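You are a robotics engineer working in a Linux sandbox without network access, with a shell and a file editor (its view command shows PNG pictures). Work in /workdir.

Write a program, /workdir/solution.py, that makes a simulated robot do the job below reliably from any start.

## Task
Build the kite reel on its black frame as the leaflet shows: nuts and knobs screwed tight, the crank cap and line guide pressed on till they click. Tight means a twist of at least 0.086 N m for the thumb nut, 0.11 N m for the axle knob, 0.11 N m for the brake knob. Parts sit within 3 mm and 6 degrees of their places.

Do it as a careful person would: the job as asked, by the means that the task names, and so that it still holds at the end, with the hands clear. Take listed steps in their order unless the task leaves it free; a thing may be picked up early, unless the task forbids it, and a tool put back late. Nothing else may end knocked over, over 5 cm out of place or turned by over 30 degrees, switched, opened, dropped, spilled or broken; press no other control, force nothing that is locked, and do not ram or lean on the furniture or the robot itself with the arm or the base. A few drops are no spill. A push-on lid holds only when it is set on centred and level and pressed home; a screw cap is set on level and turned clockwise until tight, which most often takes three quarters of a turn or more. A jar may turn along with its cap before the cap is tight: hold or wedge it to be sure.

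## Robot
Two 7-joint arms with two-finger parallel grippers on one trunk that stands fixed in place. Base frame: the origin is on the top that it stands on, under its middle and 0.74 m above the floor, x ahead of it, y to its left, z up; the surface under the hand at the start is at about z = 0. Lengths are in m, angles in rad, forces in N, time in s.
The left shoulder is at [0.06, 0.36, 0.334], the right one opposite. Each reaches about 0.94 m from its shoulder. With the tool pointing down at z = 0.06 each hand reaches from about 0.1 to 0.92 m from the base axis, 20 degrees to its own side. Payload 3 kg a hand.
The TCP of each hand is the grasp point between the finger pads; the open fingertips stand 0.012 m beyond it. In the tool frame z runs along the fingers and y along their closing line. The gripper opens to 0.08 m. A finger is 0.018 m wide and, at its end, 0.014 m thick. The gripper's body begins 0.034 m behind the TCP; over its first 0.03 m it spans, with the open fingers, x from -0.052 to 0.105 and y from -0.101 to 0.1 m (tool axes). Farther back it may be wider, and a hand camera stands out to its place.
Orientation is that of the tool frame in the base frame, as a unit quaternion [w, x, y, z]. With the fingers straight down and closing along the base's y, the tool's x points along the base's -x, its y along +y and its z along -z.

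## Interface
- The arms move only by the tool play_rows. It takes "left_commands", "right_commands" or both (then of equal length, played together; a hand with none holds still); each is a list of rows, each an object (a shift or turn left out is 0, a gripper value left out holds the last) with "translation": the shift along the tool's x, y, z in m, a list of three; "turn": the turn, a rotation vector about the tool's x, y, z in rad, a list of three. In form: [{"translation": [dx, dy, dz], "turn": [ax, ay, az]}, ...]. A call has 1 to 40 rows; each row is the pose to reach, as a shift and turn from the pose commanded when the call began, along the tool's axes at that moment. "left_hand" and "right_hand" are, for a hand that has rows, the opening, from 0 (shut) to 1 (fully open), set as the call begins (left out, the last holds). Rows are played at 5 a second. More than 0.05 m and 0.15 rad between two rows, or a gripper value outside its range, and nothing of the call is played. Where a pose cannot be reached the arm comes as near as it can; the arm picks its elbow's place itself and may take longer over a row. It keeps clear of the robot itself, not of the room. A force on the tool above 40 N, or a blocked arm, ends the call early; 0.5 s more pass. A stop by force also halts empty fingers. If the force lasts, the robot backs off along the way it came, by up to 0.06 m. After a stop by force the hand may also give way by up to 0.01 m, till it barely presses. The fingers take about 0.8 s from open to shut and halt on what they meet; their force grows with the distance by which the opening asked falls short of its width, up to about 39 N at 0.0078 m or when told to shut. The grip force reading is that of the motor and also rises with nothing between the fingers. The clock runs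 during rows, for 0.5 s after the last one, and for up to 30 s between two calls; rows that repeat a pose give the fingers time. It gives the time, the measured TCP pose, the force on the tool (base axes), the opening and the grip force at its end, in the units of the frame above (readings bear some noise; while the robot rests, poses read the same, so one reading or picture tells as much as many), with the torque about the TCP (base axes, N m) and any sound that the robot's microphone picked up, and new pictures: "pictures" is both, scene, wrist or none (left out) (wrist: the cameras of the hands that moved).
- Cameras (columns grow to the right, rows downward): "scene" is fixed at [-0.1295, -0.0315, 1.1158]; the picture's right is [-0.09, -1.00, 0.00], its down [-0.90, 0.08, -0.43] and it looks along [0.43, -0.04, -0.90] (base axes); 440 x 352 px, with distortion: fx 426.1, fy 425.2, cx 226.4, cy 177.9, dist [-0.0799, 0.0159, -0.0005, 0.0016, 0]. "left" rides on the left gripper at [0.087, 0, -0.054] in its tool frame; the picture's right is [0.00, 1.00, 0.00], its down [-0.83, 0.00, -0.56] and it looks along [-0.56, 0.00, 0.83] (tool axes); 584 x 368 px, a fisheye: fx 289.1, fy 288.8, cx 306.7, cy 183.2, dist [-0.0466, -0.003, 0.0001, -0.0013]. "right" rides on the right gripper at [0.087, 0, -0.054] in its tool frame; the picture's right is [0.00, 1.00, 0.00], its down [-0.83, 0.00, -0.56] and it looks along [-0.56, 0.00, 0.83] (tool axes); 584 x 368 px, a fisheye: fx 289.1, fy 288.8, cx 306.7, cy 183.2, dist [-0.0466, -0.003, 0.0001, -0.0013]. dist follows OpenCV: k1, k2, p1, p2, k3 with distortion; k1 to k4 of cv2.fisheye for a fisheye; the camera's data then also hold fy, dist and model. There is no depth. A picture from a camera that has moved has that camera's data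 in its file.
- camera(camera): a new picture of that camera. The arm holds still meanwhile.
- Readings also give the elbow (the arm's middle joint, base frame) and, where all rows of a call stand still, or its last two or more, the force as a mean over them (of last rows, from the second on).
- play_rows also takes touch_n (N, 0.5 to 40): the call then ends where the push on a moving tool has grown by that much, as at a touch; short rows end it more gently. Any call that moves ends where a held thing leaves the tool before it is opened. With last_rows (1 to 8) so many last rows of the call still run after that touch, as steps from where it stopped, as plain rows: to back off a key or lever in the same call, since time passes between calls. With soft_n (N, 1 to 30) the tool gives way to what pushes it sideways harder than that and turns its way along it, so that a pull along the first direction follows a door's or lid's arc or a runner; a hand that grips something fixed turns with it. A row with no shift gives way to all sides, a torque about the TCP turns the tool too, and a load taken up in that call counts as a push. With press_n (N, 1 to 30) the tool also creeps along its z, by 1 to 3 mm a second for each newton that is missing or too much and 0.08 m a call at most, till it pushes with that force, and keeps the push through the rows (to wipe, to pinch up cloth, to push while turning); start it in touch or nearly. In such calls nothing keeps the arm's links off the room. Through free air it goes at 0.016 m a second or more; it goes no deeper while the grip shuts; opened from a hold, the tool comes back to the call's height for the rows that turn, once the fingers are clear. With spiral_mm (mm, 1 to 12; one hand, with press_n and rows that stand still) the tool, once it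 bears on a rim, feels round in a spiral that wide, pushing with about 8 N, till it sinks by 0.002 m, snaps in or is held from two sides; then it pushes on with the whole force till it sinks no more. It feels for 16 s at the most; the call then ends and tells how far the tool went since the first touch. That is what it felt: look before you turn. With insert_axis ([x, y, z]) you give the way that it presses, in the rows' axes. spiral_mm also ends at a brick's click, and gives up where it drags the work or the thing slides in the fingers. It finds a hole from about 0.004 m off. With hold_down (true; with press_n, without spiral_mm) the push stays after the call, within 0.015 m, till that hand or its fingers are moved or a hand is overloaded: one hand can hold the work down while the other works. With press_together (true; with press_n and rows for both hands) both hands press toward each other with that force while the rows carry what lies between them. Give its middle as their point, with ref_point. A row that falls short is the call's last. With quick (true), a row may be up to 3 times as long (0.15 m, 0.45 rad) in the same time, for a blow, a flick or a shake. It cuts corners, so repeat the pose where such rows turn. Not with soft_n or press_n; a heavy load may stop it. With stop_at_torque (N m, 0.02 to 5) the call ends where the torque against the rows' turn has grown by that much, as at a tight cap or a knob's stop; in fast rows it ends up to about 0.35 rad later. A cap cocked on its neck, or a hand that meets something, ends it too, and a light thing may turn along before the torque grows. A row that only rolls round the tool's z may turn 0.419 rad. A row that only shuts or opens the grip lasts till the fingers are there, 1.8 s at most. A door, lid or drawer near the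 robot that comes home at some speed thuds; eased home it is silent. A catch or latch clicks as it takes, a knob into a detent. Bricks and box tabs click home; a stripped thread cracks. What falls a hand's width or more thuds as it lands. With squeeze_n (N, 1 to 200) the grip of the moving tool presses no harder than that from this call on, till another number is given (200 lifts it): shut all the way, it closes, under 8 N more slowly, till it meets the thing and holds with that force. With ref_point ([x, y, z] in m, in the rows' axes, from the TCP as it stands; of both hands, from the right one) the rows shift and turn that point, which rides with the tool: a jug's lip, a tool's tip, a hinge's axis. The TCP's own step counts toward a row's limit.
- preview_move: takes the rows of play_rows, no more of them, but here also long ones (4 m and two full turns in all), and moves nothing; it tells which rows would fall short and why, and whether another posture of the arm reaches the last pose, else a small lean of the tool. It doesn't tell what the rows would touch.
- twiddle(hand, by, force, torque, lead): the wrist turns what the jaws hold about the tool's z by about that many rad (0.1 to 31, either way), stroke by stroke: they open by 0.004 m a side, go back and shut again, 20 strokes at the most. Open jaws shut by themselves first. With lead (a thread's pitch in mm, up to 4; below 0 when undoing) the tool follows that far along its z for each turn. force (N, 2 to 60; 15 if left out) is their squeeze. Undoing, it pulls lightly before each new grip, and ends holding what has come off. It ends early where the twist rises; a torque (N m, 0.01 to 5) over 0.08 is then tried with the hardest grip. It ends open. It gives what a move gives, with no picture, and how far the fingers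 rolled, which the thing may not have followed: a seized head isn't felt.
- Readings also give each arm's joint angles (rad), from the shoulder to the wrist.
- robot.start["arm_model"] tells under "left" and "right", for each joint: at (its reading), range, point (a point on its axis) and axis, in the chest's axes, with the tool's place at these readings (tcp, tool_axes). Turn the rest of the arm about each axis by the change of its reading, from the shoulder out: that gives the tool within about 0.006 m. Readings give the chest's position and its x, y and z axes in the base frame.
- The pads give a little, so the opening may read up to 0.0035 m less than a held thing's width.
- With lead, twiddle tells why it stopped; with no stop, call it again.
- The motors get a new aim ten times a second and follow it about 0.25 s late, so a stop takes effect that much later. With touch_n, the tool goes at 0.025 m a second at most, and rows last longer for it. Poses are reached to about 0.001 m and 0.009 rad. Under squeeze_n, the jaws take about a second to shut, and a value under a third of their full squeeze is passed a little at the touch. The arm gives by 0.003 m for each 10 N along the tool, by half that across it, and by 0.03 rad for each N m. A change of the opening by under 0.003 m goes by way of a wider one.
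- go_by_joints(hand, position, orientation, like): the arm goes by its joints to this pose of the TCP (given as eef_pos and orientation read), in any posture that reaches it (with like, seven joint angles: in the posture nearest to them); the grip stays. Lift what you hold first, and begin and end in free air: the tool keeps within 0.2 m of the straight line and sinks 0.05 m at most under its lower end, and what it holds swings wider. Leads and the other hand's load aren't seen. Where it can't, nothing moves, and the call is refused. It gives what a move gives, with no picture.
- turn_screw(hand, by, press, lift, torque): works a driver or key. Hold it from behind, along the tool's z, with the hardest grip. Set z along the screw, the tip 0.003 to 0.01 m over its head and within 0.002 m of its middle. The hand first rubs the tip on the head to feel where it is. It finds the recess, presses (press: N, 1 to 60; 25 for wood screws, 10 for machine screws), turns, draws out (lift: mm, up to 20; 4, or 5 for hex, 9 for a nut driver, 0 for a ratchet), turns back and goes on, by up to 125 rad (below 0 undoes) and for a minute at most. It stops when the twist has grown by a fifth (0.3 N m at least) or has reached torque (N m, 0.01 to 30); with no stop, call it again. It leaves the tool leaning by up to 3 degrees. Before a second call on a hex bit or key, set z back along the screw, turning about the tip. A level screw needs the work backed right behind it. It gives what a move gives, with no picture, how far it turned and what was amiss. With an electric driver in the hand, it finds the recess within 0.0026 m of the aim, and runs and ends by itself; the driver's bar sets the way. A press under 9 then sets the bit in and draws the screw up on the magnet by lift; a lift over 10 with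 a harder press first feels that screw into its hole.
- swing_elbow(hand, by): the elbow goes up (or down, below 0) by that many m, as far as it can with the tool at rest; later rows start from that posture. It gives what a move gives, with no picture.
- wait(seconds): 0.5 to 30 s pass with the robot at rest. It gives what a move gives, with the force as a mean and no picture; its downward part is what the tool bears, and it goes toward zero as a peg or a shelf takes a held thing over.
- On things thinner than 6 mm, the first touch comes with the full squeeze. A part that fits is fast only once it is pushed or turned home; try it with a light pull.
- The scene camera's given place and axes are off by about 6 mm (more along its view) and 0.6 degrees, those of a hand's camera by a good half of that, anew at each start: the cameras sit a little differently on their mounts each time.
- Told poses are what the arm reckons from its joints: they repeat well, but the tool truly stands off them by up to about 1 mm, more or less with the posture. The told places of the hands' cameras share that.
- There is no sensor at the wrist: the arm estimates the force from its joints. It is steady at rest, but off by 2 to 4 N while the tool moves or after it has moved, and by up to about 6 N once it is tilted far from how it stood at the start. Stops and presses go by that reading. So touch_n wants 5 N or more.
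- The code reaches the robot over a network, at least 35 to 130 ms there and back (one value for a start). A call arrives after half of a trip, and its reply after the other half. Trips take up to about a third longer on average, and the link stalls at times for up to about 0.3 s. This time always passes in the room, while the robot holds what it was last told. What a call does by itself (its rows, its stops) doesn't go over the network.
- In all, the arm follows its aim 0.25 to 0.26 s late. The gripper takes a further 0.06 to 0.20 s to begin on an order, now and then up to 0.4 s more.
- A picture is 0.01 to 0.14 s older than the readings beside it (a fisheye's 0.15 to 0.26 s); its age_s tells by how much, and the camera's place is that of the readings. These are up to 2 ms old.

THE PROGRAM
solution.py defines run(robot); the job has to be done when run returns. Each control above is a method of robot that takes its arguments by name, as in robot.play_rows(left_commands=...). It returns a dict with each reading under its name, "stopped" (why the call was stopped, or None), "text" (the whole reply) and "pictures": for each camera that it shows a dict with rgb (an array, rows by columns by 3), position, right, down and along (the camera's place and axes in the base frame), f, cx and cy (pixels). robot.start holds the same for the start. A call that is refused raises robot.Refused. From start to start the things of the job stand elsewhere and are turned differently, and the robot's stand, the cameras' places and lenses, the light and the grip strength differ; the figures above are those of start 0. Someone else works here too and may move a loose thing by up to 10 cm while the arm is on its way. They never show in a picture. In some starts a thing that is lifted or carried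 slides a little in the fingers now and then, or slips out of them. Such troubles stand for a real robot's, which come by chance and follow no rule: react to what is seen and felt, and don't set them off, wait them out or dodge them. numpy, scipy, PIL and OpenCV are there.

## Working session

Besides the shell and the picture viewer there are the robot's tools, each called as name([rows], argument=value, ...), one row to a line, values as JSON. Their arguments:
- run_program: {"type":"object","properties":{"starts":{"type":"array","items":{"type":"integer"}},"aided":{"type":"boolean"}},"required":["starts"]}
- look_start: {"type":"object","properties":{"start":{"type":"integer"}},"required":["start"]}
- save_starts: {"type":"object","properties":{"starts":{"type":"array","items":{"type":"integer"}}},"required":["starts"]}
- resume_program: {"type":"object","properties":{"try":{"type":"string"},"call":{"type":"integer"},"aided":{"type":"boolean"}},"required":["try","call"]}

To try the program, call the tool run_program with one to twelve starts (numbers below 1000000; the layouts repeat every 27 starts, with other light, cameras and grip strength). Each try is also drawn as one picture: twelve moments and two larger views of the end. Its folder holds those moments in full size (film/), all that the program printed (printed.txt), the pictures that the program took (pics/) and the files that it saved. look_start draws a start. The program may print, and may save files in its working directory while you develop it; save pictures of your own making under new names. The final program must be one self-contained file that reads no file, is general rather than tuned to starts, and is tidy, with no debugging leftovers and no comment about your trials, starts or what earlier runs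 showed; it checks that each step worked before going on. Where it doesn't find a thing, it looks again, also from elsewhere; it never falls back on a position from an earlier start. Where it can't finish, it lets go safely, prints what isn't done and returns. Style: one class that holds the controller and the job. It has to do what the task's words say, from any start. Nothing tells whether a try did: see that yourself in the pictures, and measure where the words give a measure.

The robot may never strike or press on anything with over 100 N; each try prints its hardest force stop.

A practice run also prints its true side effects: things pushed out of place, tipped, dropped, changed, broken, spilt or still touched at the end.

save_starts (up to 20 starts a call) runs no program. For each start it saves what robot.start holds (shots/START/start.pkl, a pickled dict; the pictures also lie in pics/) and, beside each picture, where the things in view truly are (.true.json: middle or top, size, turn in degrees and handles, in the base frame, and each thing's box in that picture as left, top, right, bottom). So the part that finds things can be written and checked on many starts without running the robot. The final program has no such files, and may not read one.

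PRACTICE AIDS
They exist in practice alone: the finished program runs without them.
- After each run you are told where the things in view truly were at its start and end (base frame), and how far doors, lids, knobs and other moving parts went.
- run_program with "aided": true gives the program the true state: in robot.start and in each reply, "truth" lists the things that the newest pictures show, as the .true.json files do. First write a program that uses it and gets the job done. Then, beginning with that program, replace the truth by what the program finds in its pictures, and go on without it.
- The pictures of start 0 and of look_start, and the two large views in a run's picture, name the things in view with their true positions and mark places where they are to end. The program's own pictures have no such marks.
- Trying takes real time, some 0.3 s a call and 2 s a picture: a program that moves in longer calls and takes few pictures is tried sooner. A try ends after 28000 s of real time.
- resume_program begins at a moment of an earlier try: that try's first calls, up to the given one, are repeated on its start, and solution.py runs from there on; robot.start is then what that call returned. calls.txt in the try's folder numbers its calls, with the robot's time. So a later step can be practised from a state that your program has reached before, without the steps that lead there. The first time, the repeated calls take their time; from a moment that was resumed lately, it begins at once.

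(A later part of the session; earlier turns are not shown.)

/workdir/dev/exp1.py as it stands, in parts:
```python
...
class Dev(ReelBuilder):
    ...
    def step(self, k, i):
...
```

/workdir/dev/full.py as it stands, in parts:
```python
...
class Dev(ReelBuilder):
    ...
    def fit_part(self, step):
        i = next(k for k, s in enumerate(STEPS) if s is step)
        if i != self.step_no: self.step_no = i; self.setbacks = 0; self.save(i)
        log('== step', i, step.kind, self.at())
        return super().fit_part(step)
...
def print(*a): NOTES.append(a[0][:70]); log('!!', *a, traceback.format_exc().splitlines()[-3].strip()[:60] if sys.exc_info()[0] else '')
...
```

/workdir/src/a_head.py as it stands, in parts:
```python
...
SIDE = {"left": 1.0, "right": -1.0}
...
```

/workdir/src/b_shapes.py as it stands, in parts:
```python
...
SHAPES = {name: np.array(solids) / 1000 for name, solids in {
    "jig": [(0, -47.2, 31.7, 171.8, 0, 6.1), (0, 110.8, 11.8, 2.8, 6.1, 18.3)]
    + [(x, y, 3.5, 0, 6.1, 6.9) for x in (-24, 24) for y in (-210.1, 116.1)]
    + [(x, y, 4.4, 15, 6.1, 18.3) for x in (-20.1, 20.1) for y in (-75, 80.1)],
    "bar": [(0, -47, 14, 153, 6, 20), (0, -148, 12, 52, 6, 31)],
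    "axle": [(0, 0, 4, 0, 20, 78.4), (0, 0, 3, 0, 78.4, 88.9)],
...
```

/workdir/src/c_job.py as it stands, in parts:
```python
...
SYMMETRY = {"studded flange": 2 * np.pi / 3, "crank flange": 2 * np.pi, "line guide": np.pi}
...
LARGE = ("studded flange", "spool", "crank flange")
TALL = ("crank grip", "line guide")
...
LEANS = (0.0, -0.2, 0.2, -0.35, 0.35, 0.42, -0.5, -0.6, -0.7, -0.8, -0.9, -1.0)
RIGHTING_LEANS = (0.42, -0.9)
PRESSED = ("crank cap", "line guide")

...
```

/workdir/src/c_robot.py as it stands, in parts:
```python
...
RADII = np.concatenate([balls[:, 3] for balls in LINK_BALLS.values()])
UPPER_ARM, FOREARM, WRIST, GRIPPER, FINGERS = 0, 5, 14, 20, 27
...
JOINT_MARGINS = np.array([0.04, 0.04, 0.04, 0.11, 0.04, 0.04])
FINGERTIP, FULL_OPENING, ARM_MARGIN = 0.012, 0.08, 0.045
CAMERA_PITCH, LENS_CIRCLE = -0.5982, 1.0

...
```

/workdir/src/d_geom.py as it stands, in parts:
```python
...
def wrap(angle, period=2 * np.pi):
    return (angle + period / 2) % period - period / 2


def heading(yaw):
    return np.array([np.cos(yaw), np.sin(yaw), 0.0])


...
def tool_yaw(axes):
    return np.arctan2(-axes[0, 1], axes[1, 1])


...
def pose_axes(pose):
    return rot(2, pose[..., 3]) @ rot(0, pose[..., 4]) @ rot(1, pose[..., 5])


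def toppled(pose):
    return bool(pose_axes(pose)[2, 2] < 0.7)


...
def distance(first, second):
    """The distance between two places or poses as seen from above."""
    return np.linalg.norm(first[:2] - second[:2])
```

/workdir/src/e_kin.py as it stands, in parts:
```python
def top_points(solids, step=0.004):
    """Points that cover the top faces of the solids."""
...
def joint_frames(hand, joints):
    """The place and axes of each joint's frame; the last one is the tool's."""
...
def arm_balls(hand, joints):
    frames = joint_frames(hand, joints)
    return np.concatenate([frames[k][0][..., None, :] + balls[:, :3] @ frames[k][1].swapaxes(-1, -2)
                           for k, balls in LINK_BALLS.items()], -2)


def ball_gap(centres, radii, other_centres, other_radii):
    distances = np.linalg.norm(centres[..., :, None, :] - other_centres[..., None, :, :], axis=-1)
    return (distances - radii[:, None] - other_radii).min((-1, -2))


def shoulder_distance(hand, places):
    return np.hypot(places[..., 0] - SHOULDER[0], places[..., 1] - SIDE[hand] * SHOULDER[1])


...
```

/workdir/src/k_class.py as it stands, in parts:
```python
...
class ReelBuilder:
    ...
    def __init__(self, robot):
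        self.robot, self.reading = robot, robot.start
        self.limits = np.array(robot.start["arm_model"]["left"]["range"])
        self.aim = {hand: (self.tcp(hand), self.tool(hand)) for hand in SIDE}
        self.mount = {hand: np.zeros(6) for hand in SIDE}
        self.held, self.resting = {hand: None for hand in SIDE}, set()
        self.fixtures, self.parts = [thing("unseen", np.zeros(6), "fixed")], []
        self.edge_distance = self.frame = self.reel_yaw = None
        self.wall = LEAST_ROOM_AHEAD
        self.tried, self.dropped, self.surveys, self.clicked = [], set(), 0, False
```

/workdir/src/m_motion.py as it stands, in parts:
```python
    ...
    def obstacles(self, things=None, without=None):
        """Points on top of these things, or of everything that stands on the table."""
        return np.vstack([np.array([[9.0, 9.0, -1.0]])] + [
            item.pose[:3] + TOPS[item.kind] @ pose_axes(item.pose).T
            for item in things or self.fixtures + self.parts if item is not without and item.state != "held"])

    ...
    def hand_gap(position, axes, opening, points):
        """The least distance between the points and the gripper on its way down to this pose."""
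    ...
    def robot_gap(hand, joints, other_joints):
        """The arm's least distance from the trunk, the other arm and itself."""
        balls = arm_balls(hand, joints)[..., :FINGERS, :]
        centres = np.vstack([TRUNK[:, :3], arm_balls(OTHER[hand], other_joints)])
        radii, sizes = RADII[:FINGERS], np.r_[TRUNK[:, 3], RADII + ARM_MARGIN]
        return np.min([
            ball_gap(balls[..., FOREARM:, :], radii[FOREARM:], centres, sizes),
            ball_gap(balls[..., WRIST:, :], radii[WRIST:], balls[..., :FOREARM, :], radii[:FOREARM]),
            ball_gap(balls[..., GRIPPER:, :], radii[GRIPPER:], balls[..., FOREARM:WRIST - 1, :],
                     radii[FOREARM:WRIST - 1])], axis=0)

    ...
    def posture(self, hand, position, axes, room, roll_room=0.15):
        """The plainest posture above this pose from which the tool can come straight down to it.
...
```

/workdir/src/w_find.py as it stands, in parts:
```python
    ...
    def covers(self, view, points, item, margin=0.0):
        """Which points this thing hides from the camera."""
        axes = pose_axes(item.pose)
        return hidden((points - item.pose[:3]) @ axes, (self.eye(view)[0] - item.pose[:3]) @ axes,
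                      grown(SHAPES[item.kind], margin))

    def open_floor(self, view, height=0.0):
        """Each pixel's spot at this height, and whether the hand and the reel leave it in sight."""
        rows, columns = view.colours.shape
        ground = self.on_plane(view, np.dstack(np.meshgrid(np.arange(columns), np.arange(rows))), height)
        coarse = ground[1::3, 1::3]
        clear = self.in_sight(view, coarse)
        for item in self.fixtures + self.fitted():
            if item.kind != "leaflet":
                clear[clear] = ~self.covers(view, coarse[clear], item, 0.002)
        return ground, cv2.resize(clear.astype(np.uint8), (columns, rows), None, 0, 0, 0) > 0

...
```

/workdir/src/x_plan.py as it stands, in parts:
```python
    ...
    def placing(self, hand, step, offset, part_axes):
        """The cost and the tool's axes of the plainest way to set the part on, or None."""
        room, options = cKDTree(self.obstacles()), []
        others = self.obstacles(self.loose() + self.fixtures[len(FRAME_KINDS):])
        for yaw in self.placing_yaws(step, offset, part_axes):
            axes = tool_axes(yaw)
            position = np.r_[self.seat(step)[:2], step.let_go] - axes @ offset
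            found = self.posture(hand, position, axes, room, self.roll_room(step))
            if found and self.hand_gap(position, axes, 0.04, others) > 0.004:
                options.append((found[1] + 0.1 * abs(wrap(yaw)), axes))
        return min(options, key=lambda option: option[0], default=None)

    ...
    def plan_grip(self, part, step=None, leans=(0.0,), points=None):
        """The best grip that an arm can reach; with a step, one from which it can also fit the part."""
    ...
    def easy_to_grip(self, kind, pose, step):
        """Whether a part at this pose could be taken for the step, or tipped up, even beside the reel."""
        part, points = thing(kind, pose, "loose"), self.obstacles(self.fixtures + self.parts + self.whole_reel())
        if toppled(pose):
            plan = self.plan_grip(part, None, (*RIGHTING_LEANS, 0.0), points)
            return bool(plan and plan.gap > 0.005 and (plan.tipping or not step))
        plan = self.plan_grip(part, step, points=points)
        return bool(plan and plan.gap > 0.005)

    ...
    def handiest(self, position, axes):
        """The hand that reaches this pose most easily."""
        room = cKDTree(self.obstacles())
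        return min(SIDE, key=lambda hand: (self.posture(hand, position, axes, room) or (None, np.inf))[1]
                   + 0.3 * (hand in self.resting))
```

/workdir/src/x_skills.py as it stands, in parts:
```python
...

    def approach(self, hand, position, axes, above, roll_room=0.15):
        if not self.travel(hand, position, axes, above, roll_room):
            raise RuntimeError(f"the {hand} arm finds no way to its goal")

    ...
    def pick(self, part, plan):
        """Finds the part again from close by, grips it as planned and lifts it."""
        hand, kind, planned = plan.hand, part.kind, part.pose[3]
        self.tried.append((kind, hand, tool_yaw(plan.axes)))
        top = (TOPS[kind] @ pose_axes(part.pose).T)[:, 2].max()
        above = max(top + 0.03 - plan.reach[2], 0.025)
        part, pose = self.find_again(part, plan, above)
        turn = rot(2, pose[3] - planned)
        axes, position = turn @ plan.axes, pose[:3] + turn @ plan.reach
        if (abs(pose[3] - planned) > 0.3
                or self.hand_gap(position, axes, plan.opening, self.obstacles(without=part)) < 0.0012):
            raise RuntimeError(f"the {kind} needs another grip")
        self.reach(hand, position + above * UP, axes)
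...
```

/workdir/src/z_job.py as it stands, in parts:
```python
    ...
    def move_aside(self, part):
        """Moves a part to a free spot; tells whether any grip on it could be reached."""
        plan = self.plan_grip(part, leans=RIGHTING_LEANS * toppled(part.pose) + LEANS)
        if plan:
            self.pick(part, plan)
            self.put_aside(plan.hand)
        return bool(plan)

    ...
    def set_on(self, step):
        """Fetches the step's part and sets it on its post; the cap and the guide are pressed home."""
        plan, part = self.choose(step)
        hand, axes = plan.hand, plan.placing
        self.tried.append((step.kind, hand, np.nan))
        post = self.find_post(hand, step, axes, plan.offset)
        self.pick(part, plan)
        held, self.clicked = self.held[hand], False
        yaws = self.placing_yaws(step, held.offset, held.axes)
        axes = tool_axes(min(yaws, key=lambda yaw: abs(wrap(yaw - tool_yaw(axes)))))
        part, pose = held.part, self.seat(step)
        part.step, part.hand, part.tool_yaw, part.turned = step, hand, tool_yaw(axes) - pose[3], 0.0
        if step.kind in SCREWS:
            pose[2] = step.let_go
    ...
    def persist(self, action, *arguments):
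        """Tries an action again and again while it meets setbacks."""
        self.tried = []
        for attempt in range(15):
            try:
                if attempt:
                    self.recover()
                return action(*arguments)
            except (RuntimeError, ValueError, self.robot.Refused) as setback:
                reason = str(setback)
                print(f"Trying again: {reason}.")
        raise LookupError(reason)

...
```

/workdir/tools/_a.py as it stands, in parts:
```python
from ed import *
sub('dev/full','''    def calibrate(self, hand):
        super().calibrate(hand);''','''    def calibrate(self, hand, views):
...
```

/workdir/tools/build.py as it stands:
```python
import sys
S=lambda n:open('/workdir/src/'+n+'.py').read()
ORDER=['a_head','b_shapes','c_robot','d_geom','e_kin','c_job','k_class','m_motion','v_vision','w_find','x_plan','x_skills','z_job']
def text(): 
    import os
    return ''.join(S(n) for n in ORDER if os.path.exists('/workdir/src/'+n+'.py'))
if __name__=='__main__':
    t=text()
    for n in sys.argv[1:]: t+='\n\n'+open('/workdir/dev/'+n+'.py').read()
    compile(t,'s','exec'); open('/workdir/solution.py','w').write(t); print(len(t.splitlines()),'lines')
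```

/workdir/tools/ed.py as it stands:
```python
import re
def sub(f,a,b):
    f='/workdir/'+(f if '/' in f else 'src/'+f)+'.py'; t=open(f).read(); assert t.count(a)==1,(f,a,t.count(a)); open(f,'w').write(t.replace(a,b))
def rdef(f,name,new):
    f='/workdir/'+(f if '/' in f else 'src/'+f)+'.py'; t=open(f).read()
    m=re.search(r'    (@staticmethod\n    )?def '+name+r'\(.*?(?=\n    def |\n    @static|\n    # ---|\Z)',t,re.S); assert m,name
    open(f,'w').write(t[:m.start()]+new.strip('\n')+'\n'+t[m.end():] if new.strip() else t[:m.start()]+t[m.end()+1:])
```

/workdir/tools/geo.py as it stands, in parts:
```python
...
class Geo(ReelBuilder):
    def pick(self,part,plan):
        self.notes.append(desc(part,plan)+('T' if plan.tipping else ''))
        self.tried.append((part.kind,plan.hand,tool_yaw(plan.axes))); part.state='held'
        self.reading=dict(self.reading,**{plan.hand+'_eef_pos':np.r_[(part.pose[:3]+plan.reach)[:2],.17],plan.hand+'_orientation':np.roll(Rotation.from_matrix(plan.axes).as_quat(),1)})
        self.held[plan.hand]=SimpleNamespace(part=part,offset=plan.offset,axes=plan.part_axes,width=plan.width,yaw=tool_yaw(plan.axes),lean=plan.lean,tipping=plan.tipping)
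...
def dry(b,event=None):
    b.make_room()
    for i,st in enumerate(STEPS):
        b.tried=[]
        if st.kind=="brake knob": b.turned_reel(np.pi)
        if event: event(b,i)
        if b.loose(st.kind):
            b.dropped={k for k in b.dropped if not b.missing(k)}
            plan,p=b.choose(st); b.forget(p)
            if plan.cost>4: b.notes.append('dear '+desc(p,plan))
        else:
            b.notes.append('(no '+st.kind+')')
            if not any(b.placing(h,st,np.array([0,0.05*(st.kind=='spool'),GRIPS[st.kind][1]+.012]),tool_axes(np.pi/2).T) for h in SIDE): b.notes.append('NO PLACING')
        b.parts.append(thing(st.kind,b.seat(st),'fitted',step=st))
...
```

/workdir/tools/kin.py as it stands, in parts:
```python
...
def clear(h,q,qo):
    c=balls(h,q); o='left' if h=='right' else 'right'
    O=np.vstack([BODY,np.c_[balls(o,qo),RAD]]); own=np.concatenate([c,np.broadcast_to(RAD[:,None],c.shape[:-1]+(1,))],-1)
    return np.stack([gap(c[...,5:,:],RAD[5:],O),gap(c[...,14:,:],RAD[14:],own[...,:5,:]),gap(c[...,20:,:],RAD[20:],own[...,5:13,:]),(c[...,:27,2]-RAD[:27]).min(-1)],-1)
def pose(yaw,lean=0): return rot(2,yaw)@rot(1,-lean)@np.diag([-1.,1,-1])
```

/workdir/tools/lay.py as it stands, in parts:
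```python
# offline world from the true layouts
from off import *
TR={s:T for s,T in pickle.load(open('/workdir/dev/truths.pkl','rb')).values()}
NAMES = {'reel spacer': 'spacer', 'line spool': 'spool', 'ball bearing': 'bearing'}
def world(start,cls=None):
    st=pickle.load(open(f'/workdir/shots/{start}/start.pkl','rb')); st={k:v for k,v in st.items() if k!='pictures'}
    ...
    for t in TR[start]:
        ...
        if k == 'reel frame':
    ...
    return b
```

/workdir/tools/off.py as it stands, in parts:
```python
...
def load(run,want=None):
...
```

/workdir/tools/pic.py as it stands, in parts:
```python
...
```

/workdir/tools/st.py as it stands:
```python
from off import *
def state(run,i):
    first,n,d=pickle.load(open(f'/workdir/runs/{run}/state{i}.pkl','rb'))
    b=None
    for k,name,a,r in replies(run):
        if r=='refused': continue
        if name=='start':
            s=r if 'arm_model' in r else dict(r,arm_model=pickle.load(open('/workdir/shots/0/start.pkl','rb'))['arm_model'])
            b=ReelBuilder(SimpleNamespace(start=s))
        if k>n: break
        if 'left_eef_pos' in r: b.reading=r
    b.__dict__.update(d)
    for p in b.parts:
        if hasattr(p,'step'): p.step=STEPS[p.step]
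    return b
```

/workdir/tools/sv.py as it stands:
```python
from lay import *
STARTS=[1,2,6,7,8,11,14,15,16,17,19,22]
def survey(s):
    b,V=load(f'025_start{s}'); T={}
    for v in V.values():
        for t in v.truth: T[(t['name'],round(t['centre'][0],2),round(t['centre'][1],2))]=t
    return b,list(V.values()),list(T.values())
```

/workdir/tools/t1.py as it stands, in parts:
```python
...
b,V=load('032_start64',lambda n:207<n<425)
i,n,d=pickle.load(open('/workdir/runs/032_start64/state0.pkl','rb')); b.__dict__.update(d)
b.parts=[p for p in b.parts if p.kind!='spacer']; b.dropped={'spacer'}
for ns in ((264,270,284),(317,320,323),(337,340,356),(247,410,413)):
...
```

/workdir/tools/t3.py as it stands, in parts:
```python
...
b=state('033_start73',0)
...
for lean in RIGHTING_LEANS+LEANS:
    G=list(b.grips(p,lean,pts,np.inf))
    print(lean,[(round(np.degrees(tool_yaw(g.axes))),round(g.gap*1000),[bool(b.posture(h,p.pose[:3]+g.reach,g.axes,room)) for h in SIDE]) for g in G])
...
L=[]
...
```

View /workdir/view/m.png

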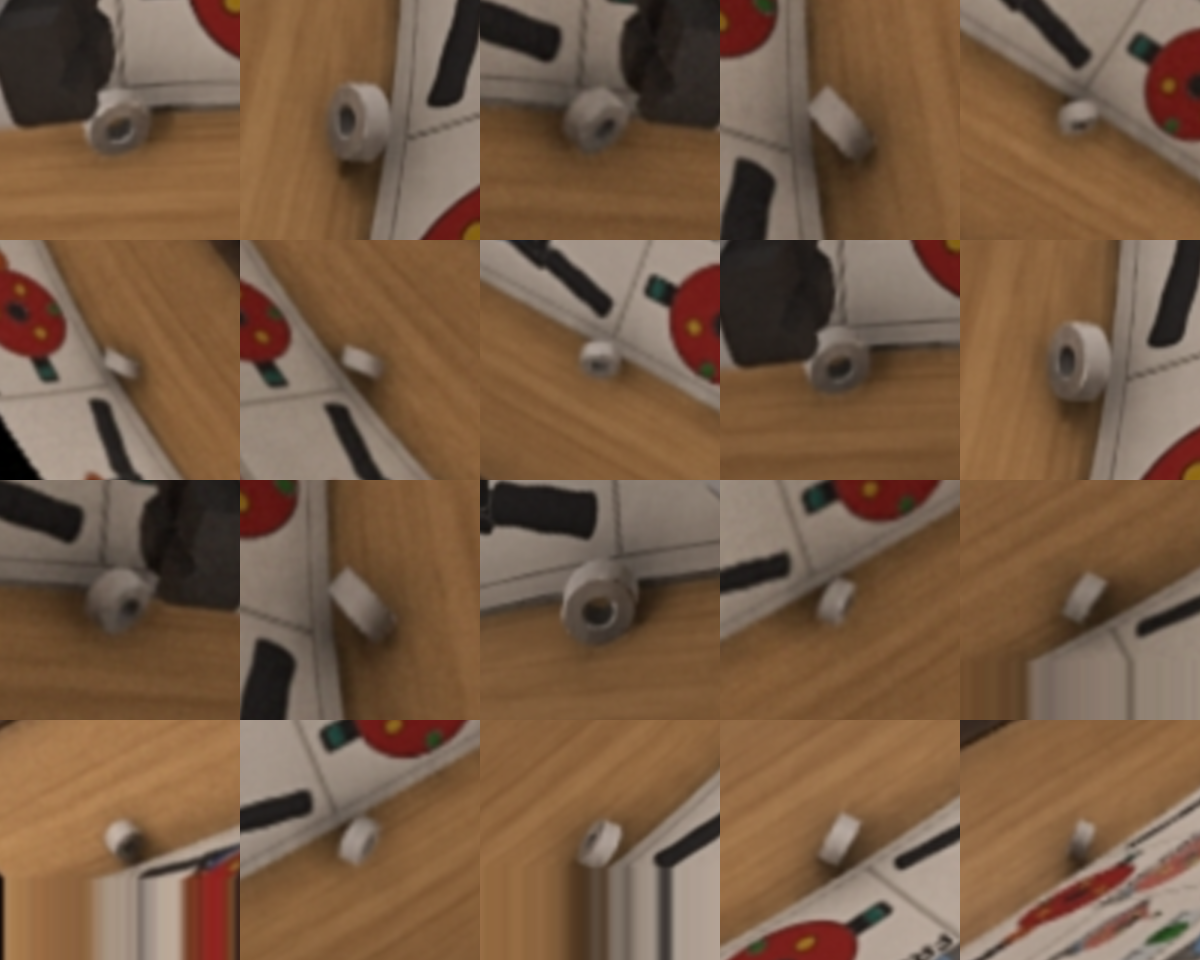

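```bash
cd /workdir/tools; cp -r ../src ../src_033; cat > e2.py <<'E'
from ed import *
sub('c_robot','FINGERTIP, FULL_OPENING, ARM_MARGIN = 0.012, 0.08, 0.045','FINGERTIP, FULL_OPENING, ARM_MARGIN = 0.012, 0.08, 0.045\nBASE_RADIUS, BASE_HEIGHT = 0.1, 0.172')
sub('m_motion','''        """The arm's least distance from the trunk, the other arm and itself."""
        balls = arm_balls(hand, joints)[..., :FINGERS, :]
''','''        """The arm's least distance from the trunk, the other arm, itself and the arms' bases."""
        balls = arm_balls(hand, joints)[..., :FINGERS, :]
        bases = np.minimum(*(shoulder_distance(side, balls) for side in SIDE)) - RADII[:FINGERS]
''')
sub('m_motion','''        return np.min([
            ball_gap(balls[..., FOREARM:, :], radii[FOREARM:], centres, sizes),''','''        return np.min([
            np.maximum(bases - BASE_RADIUS, balls[..., 2] - BASE_HEIGHT)[..., GRIPPER:].min(-1),
            ball_gap(balls[..., FOREARM:, :], radii[FOREARM:], centres, sizes),''')
E
python3 e2.py; cat > t2.py <<'E'
from off import *
H,OK=pickle.load(open('hits.pkl','rb'))
def g(h,j):
    balls=arm_balls(h,j)[:FINGERS]
    bases = np.minimum(*(shoulder_distance(side, balls) for side in SIDE)) - RADII[:FINGERS]
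    return np.maximum(bases - BASE_RADIUS, balls[..., 2] - BASE_HEIGHT)[GRIPPER:].min()*1000
print(sorted(round(g(h,j)) for run,n,h,j,oj,why,name in H))
R=sorted((round(g(h,j)),run,n,h) for run,n,h,j,oj,why,name in OK); print(R[:25])
E
OMP_NUM_THREADS=1 python3 t2.py; cat plantest.py | head -40
```

```text
[-9, -9, -9, -9, -7, -7, -7, -6, -6, -3, -3, -3, -3, -3, -2, -2, -2, -1, 0, 0, 0, 0, 1, 1, 1, 1, 1, 2, 3, 3, 3, 4, 5, 5, 5, 28, 28, 28, 48, 56, 56, 65, 65, 65, 65, 66, 67, 93, 98, 98, 99, 99, 99, 99, 104, 109]
[(-9, '033_start101', 612, 'left'), (-9, '033_start101', 992, 'left'), (-9, '033_start101', 1035, 'left'), (-7, '032_start67', 308, 'left'), (-6, '032_start67', 309, 'left'), (-6, '032_start67', 312, 'left'), (-4, '033_start126', 269, 'right'), (-4, '033_start126', 279, 'right'), (-4, '033_start126', 315, 'right'), (-3, '033_start126', 259, 'right'), (-3, '033_start126', 297, 'right'), (-3, '033_start91', 1290, 'right'), (-3, '033_start91', 1291, 'right'), (-3, '033_start91', 1292, 'right'), (-3, '033_start91', 1294, 'right'), (-2, '031_start118', 1254, 'left'), (-2, '031_start118', 1310, 'right'), (-2, '031_start118', 1311, 'right'), (-2, '033_start101', 1711, 'right'), (-2, '033_start91', 1289, 'right'), (-2, '033_start91', 1293, 'right'), (-1, '031_start118', 1226, 'left'), (-1, '031_start118', 1305, 'right'), (-1, '031_start118', 1308, 'right'), (-1, '031_start118', 1309, 'right')]
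from lay import *
import time
from sv import survey, STARTS
def full_truth():
    D={}
    for s,T in TR.items():
        for t in T: D.setdefault(s%27,{}).setdefault((t['name'],round(t['centre'][0],2),round(t['centre'][1],2)),t)
    for s in STARTS:
        for t in survey(s)[2]: D[s].setdefault((t['name'],round(t['centre'][0],2),round(t['centre'][1],2)),t)
    return {s:list(d.values()) for s,d in D.items()}
import os
if not os.path.exists('/workdir/dev/layouts.pkl'): pickle.dump(full_truth(),open('/workdir/dev/layouts.pkl','wb'))
TR.update(pickle.load(open('/workdir/dev/layouts.pkl','rb')))
def prep(s):
    b=world(s); b.fixtures.pop(0); b.frame=make_pose(b.A); b.reel_yaw=BUILDING_YAW
    b.fixtures.sort(key=lambda f:(FRAME_KINDS+('stand','leaflet')).index(f.kind))
    y=TABLE_GRID[...,1]-b.A[1]; x=TABLE_GRID[...,0]
    b.edge_distance=np.maximum(0,np.min([y+.65,.65-y,x+.08,b.A[0]+.42-x],0))
    for h in SIDE: b.reading=dict(b.reading,**{h+'_joint angles':PARKED.tolist()})
    return b
def desc(p,pl): return f'{p.kind}({p.pose[0]:.2f},{p.pose[1]:.2f})'+(f'{pl.hand[0]}{pl.lean:+.2f} c{pl.cost:.1f}' if pl else ' NONE')
if __name__=='__main__':
  for s in map(int,sys.argv[1:]):
    b=prep(s); t0=time.time(); out=[]; n=len(b.parts)
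    pts=b.obstacles(b.fixtures+b.whole_reel())
    for p in b.loose():
        if p.kind not in LARGE+('spacer',) and distance(p.pose,b.frame)<.2 and not b.plan_grip(p,points=pts):
            pl=b.plan_grip(p,leans=LEANS); out.append('PRE '+desc(p,pl))
            if pl: b.forget(p)
    for st in STEPS:
        if st.kind=="brake knob": b.turned_reel(np.pi)
        P=b.loose(st.kind); f=thing(st.kind,b.seat(st),'fitted',step=st)
        if P:
            o=[(pl,p) for p in P if (pl:=b.plan_grip(p,st))]
            if o:
                pl,p=min(o,key=lambda e:e[0].cost)
                if pl.cost>3: out.append('ok '+desc(p,pl))
            else:
                p=P[0]; out.append(desc(p,b.plan_grip(p,leans=LEANS)))
            b.forget(p)
```

```bash
cd /workdir/tools; cat > t2.py <<'E'
from off import *
H,OK=pickle.load(open('hits.pkl','rb'))
seen=set()
for run,n,h,j,oj,why,name in OK+H:
    balls=arm_balls(h,j)[:FINGERS]
    for side in SIDE:
        d=shoulder_distance(side, balls)-RADII[:FINGERS]
        g=np.maximum(d-BASE_RADIUS,balls[:,2]-BASE_HEIGHT); g[:GRIPPER]=1; i=g.argmin()
        if g[i]<0.006 and (side==h or i>=25):
            k=(run,round(d[i]/.003),round(balls[i,2]/.03),why)
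            if k not in seen: seen.add(k); p,a=joint_frames(h,j)[6]; print(why,run,n,'own' if side==h else 'oth',i,round(d[i]*1000),round(balls[i,2]*1000),round(np.degrees(np.arccos(-a[2,2]))))
E
OMP_NUM_THREADS=1 python3 t2.py
```

```text
None 028_start11 1145 own 25 106 149 57
None 028_start11 1153 own 25 104 124 57
None 031_start118 1305 own 25 99 151 46
None 031_start118 1309 own 25 99 122 46
None 032_start67 308 oth 25 91 165 0
None 032_start67 2877 own 25 104 154 57
None 032_start67 2882 own 25 103 154 57
None 032_start67 2886 own 25 103 125 57
None 033_start101 612 oth 25 91 162 0
None 033_start91 1286 own 25 102 151 46
None 033_start91 1289 own 25 98 150 46
None 033_start91 1290 own 25 97 150 46
None 033_start91 1292 own 25 97 121 46
None 033_start91 1293 own 25 98 121 46
the robot's body 032_start67 305 oth 25 91 160 0
the robot's body 033_start101 613 oth 25 91 158 0
```

```bash
cd /workdir/tools; cat > e2.py <<'E'
from ed import *
sub('c_robot','BASE_RADIUS, BASE_HEIGHT = 0.1, 0.172','BASE_RADII, BASE_HEIGHT = np.array([0.1] * 5 + [0.093] * 2), 0.172')
sub('m_motion','''        bases = np.minimum(*(shoulder_distance(side, balls) for side in SIDE)) - RADII[:FINGERS]
''','''        bases = (np.minimum(*(shoulder_distance(side, balls) for side in SIDE)) - RADII[:FINGERS])[..., GRIPPER:]
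''')
sub('m_motion','np.maximum(bases - BASE_RADIUS, balls[..., 2] - BASE_HEIGHT)[..., GRIPPER:].min(-1),','np.maximum(bases - BASE_RADII, balls[..., GRIPPER:, 2] - BASE_HEIGHT).min(-1),')
sub('c_job','PRESSED = ','''# A grip may be off the part's middle: back along the pads, or so far aside that one finger sweeps it in.
SHIFTS = ((0.0, 0), (0.005, 0), (-0.005, 0), (0.0, -1), (0.0, 1))
PRESSED = ''')
rdef('x_plan','grips','''    def grips(self, part, lean, shifts, points, limit):
        """The ways of closing the fingers on the part that keep the hand off these points."""
        if "flange" in part.kind:
            pins = top_points(SHAPES[part.kind][3:]) @ pose_axes(part.pose).T
            points = np.vstack([points, part.pose[:3] + pins])
        down = toppled(part.pose)
        holds = (self.toppled_holds if down else self.holds)(part, lean)
        for (axes, reach, width, cost, tipping), (back, side) in product(holds, shifts):
            cost += 400 * abs(back) + 3 * abs(side)
            if (cost >= limit or back and (tipping or lean and not down)
                    or side and (tipping or part.kind in LARGE + TALL)):
                continue
            reach = reach - back * heading(tool_yaw(axes))
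            aside = side * (FULL_OPENING - width - 0.008) / 2
            for play, least in ((0.014, 0.008), (0.007, 0.0025)):
                opening = FULL_OPENING if side else width + play
                gap = self.hand_gap(part.pose[:3] + reach + aside * axes[:, 1], axes, opening, points)
                if gap > least:
                    yield SimpleNamespace(
                        axes=axes, reach=reach + aside * axes[:, 1], width=width, opening=opening, gap=gap,
                        lean=lean, tipping=tipping, offset=-reach @ axes, part_axes=axes.T @ pose_axes(part.pose),
                        cost=cost + 0.1 * abs(wrap(tool_yaw(axes))) + 100 * max(0.012 - gap, 0) + 30 * (0.014 - play))
                    break
''')
rdef('x_plan','plan_grip','''    def plan_grip(self, part, step=None, leans=(0.0,), shifts=SHIFTS[:1], points=None):
        """The best grip that an arm can reach; with a step, one from which it can also fit the part."""
        points = self.obstacles(without=part) if points is None else points
        room, placings, best = cKDTree(self.obstacles()), {}, SimpleNamespace(cost=np.inf, hand=None)
        for lean in leans:
            grips = self.grips(part, lean, shifts, points, best.cost)
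            for grip, hand in product(sorted(grips, key=lambda grip: grip.cost), SIDE):
                position, placing = part.pose[:3] + grip.reach, (0.0, None)
                repeats = self.repeats(hand, position, grip.axes)
                if grip.cost + repeats >= best.cost or step and repeats >= 4:
                    continue
                found = self.posture(hand, position, grip.axes, room)
                if found and step:
                    key = hand, grip.offset[1].round(2), tool_yaw(grip.axes) * (part.kind in SYMMETRY)
                    if key not in placings:
                        placings[key] = self.placing(hand, step, grip.offset, grip.part_axes)
                    placing = placings[key]
                if found and placing and (cost := grip.cost + repeats + found[1] + placing[0]) < best.cost:
                    best = SimpleNamespace(**{**vars(grip), "cost": cost}, hand=hand, placing=placing[1])
        return best if best.hand else None

    def repeats(self, hand, position, axes):
        """How much this pose is like those at which the step has met setbacks."""
        angles = [Rotation.from_matrix(axes.T @ tried).magnitude() for used, place, tried in self.setbacks
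                  if used == hand and distance(place, position) < 0.05]
        return sum(2 + (angle < 0.4) + 3 * (angle < 0.05) for angle in angles)
''')
sub('x_plan','options.append((found[1] + 0.1 * abs(wrap(yaw)), axes))','options.append((found[1] + 0.1 * abs(wrap(yaw)) + self.repeats(hand, position, axes) / 3, axes))')
sub('x_plan','plan = self.plan_grip(part, None, (*RIGHTING_LEANS, 0.0), points)','plan = self.plan_grip(part, leans=(*RIGHTING_LEANS, 0.0), points=points)')
sub('x_plan','''        return min(SIDE, key=lambda hand: (self.posture(hand, position, axes, room) or (None, np.inf))[1]
                   + 0.3 * (hand in self.resting))''','''        return min(SIDE, key=lambda hand: (self.posture(hand, position, axes, room) or (None, np.inf))[1]
                   + 0.3 * (hand in self.resting) + self.repeats(hand, position, axes) / 3)''')
sub('z_job','leans=RIGHTING_LEANS * toppled(part.pose) + LEANS)','leans=RIGHTING_LEANS * toppled(part.pose) + LEANS, shifts=SHIFTS)')
sub('z_job','''        self.tried.append((step.kind, hand, np.nan))
''','')
sub('x_skills','''        self.tried.append((kind, hand, tool_yaw(plan.axes)))
''','')
sub('x_skills','''    def approach(self, hand, position, axes, above, roll_room=0.15):
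''','''    def approach(self, hand, position, axes, above, roll_room=0.15):
        self.goal = hand, position, axes
''')
sub('z_job','''        self.tried = []
        for attempt in range(15):
            try:
''','''        self.setbacks = []
        for attempt in range(15):
            self.goal = None
            try:
''')
sub('z_job','''                reason = str(setback)
''','''                reason = str(setback)
                self.setbacks += [self.goal] if self.goal else []
''')
sub('k_class','self.tried, self.dropped, self.surveys, self.clicked = [], set(), 0, False','self.goal, self.setbacks, self.dropped, self.surveys, self.clicked = None, [], set(), 0, False')
sub('w_find','''            if item.kind != "leaflet":
                clear[clear] = ~self.covers(view, coarse[clear], item, 0.002)''','''            clear[clear] = ~self.covers(view, coarse[clear], item, 0.002)''')
import re
for f in ('dev/full','dev/exp4'):
    t=open(f'/workdir/{f}.py').read(); open(f'/workdir/{f}.py','w').write(t.replace('.setbacks','.n_setbacks'))
sub('tools/geo',"self.tried.append((part.kind,plan.hand,tool_yaw(plan.axes))); ","")
sub('tools/geo',"        b.tried=[]\n","")
sub('tools/geo',"+('T' if plan.tipping else ''))","+('T' if plan.tipping else '')+('S' if plan.opening==FULL_OPENING else ''))")
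sub('tools/st',"    b.__dict__.update(d)\n","    b.__dict__.update(d); b.setbacks=[]\n")
E
python3 e2.py; sed -i 's/b.grips(p,lean,pts/b.grips(p,lean,SHIFTS,pts/; /^_,V=load/,$d; /toppled_holds/d' t3.py; echo "
import time; t=time.time(); pl=b.plan_grip(p,leans=RIGHTING_LEANS+LEANS,shifts=SHIFTS); print(pl and (pl.hand,pl.lean,np.degrees(tool_yaw(pl.axes)),pl.reach*1000,pl.gap,pl.cost),time.time()-t)" >> t3.py; OMP_NUM_THREADS=1 python3 t3.py | tail -15 | cut -c1-300; (OMP_NUM_THREADS=1 python3 geo.py 18 11 > g1.txt 2>&1 &  OMP_NUM_THREADS=1 python3 geo.py 20 10 >g2.txt 2>&1; wait); cat g1.txt g2.txt
```

```text
0.42 []
-0.9 []
0.0 []
-0.2 []
0.2 []
-0.35 []
0.35 []
0.42 []
-0.5 []
-0.6 []
-0.7 []
-0.8 []
-0.9 []
-1.0 []
None 97.80363941192627
18 [ 0.23 -0.01] bearing(0.13,-0.07)l+0.00 c0.6 ->(0.36,0.14) bearing(0.17,-0.09)l+0.00 c1.0 ->(0.34,-0.22) crank grip(0.18,-0.01)l+0.00 c0.4 ->(0.34,0.06) crank cap(0.14,0.03)r+0.00 c0.9 ->(0.18,0.16) spacer(0.07,0.24)r-0.80 c10.7S ->(0.46,0.28) spool(0.22,0.43)r-0.60 c3.1 ->(0.34,0.32) thumb nut(0.05,-0.24)r-1.00 c5.9 ->(0.26,0.20) (no axle knob) line guide(0.03,0.15)r-0.50 c3.4 ->(0.24,0.20) [123s]
11 [ 0.34 -0.06] line guide(0.41,-0.03)l+0.00 c0.4 ->(0.44,0.04) bearing(0.20,-0.44)r-0.80 c4.6 ->(0.44,-0.38) thumb nut(0.06,-0.24)r-1.00 c4.7 ->(0.28,0.14) axle knob(0.28,-0.43)l+0.20 c1.1 ->(0.22,-0.18) crank cap(0.07,0.21)r+0.20 c2.4 ->(0.18,0.14) brake knob(0.22,-0.50)r-0.60 c2.8 ->(0.44,-0.22) [94s]
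20 [ 0.34 -0.16] bearing(0.42,-0.22)l+0.00 c0.0 ->(0.44,-0.26) axle knob(0.27,-0.17)l+0.00 c0.2 ->(0.20,-0.14) bearing(0.10,0.02)r+0.42 c3.1 ->(0.28,0.04) (no thumb nut) crank cap(0.16,0.26)r+0.35 c2.8 ->(0.28,0.04) line guide(0.11,0.21)r+0.20 c1.7 ->(0.22,0.06) [77s]
10 [ 0.28 -0.11] thumb nut(0.10,-0.05)l+0.35 c2.4 ->(0.40,-0.02) thumb nut(0.38,-0.10)l+0.00 c0.1 ->(0.40,-0.26) crank flange(0.32,-0.43)l+0.20 c0.9 ->(0.36,0.12) bearing(0.17,-0.56)r-0.60 c2.7 ->(0.38,0.08) axle knob(0.18,-0.30)l+0.35 c3.4 ->(0.40,-0.26) brake knob(0.44,-0.67)r+0.00 c0.0 ->(0.42,-0.26) [81s]
```

```bash
cd /workdir; ls; ls src tools dev; wc -l src/*; cat tools/t3.py; cat tools/build.py
```

```text
dev
pics
runs
shots
solution.py
src
src_033
start0
tools
view
dev:
collect.py
conf.py
exp1.py
exp2.py
exp3.py
exp4.py
full.py
layouts.pkl
poses.pkl
probe.py
proxy.py
survey.py
truth0.pkl
truths.pkl

src:
a_head.py
b_shapes.py
c_job.py
c_robot.py
d_geom.py
e_kin.py
k_class.py
m_motion.py
v_vision.py
w_find.py
x_plan.py
x_skills.py
z_job.py

tools:
_a.py
att.py
base.py
build.py
caltest.py
cam.py
colstat.py
crops.py
dims.py
drops.py
e1.py
e2.py
ed.py
fdims.py
g1.txt
g2.txt
geo.py
gj.py
hits.pkl
hits.py
hits2.py
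hits3.py
jseq.py
kin.py
lay.py
mc.py
mkviews.py
mont.py
off.py
pdims.py
pic.py
plantest.py
posttest.py
refs.py
seq.py
side.py
slides.py
st.py
sv.py
t1.py
t2.py
t3.py
trace.py
truth.py
tz.py
vt.py
    19 src/a_head.py
    33 src/b_shapes.py
    70 src/c_job.py
    33 src/c_robot.py
   189 src/d_geom.py
    82 src/e_kin.py
    21 src/k_class.py
   217 src/m_motion.py
   149 src/v_vision.py
   235 src/w_find.py
   163 src/x_plan.py
   417 src/x_skills.py
   295 src/z_job.py
  1923 total
from st import *
b=state('033_start73',0)
print([(f.kind,f.pose[:4]) for f in b.fixtures],b.wall)
print([(p.kind,(p.pose[:2]*1000).round()) for p in b.parts])
b.parts=[p for p in b.parts if p.kind!='spacer']
p=thing('spacer',np.array([.45867,-.03748,.0109,np.radians(116),np.pi/2,0]),'loose',trust=np.inf); b.parts.append(p)
pts=b.obstacles(without=p); room=cKDTree(b.obstacles())
for lean in RIGHTING_LEANS+LEANS:
    G=list(b.grips(p,lean,SHIFTS,pts,np.inf))
    print(lean,[(round(np.degrees(tool_yaw(g.axes))),round(g.gap*1000),[bool(b.posture(h,p.pose[:3]+g.reach,g.axes,room)) for h in SIDE]) for g in G])

import time; t=time.time(); pl=b.plan_grip(p,leans=RIGHTING_LEANS+LEANS,shifts=SHIFTS); print(pl and (pl.hand,pl.lean,np.degrees(tool_yaw(pl.axes)),pl.reach*1000,pl.gap,pl.cost),time.time()-t)
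import sys
S=lambda n:open('/workdir/src/'+n+'.py').read()
ORDER=['a_head','b_shapes','c_robot','d_geom','e_kin','c_job','k_class','m_motion','v_vision','w_find','x_plan','x_skills','z_job']
def text(): 
    import os
    return ''.join(S(n) for n in ORDER if os.path.exists('/workdir/src/'+n+'.py'))
if __name__=='__main__':
    t=text()
    for n in sys.argv[1:]: t+='\n\n'+open('/workdir/dev/'+n+'.py').read()
    compile(t,'s','exec'); open('/workdir/solution.py','w').write(t); print(len(t.splitlines()),'lines')
```

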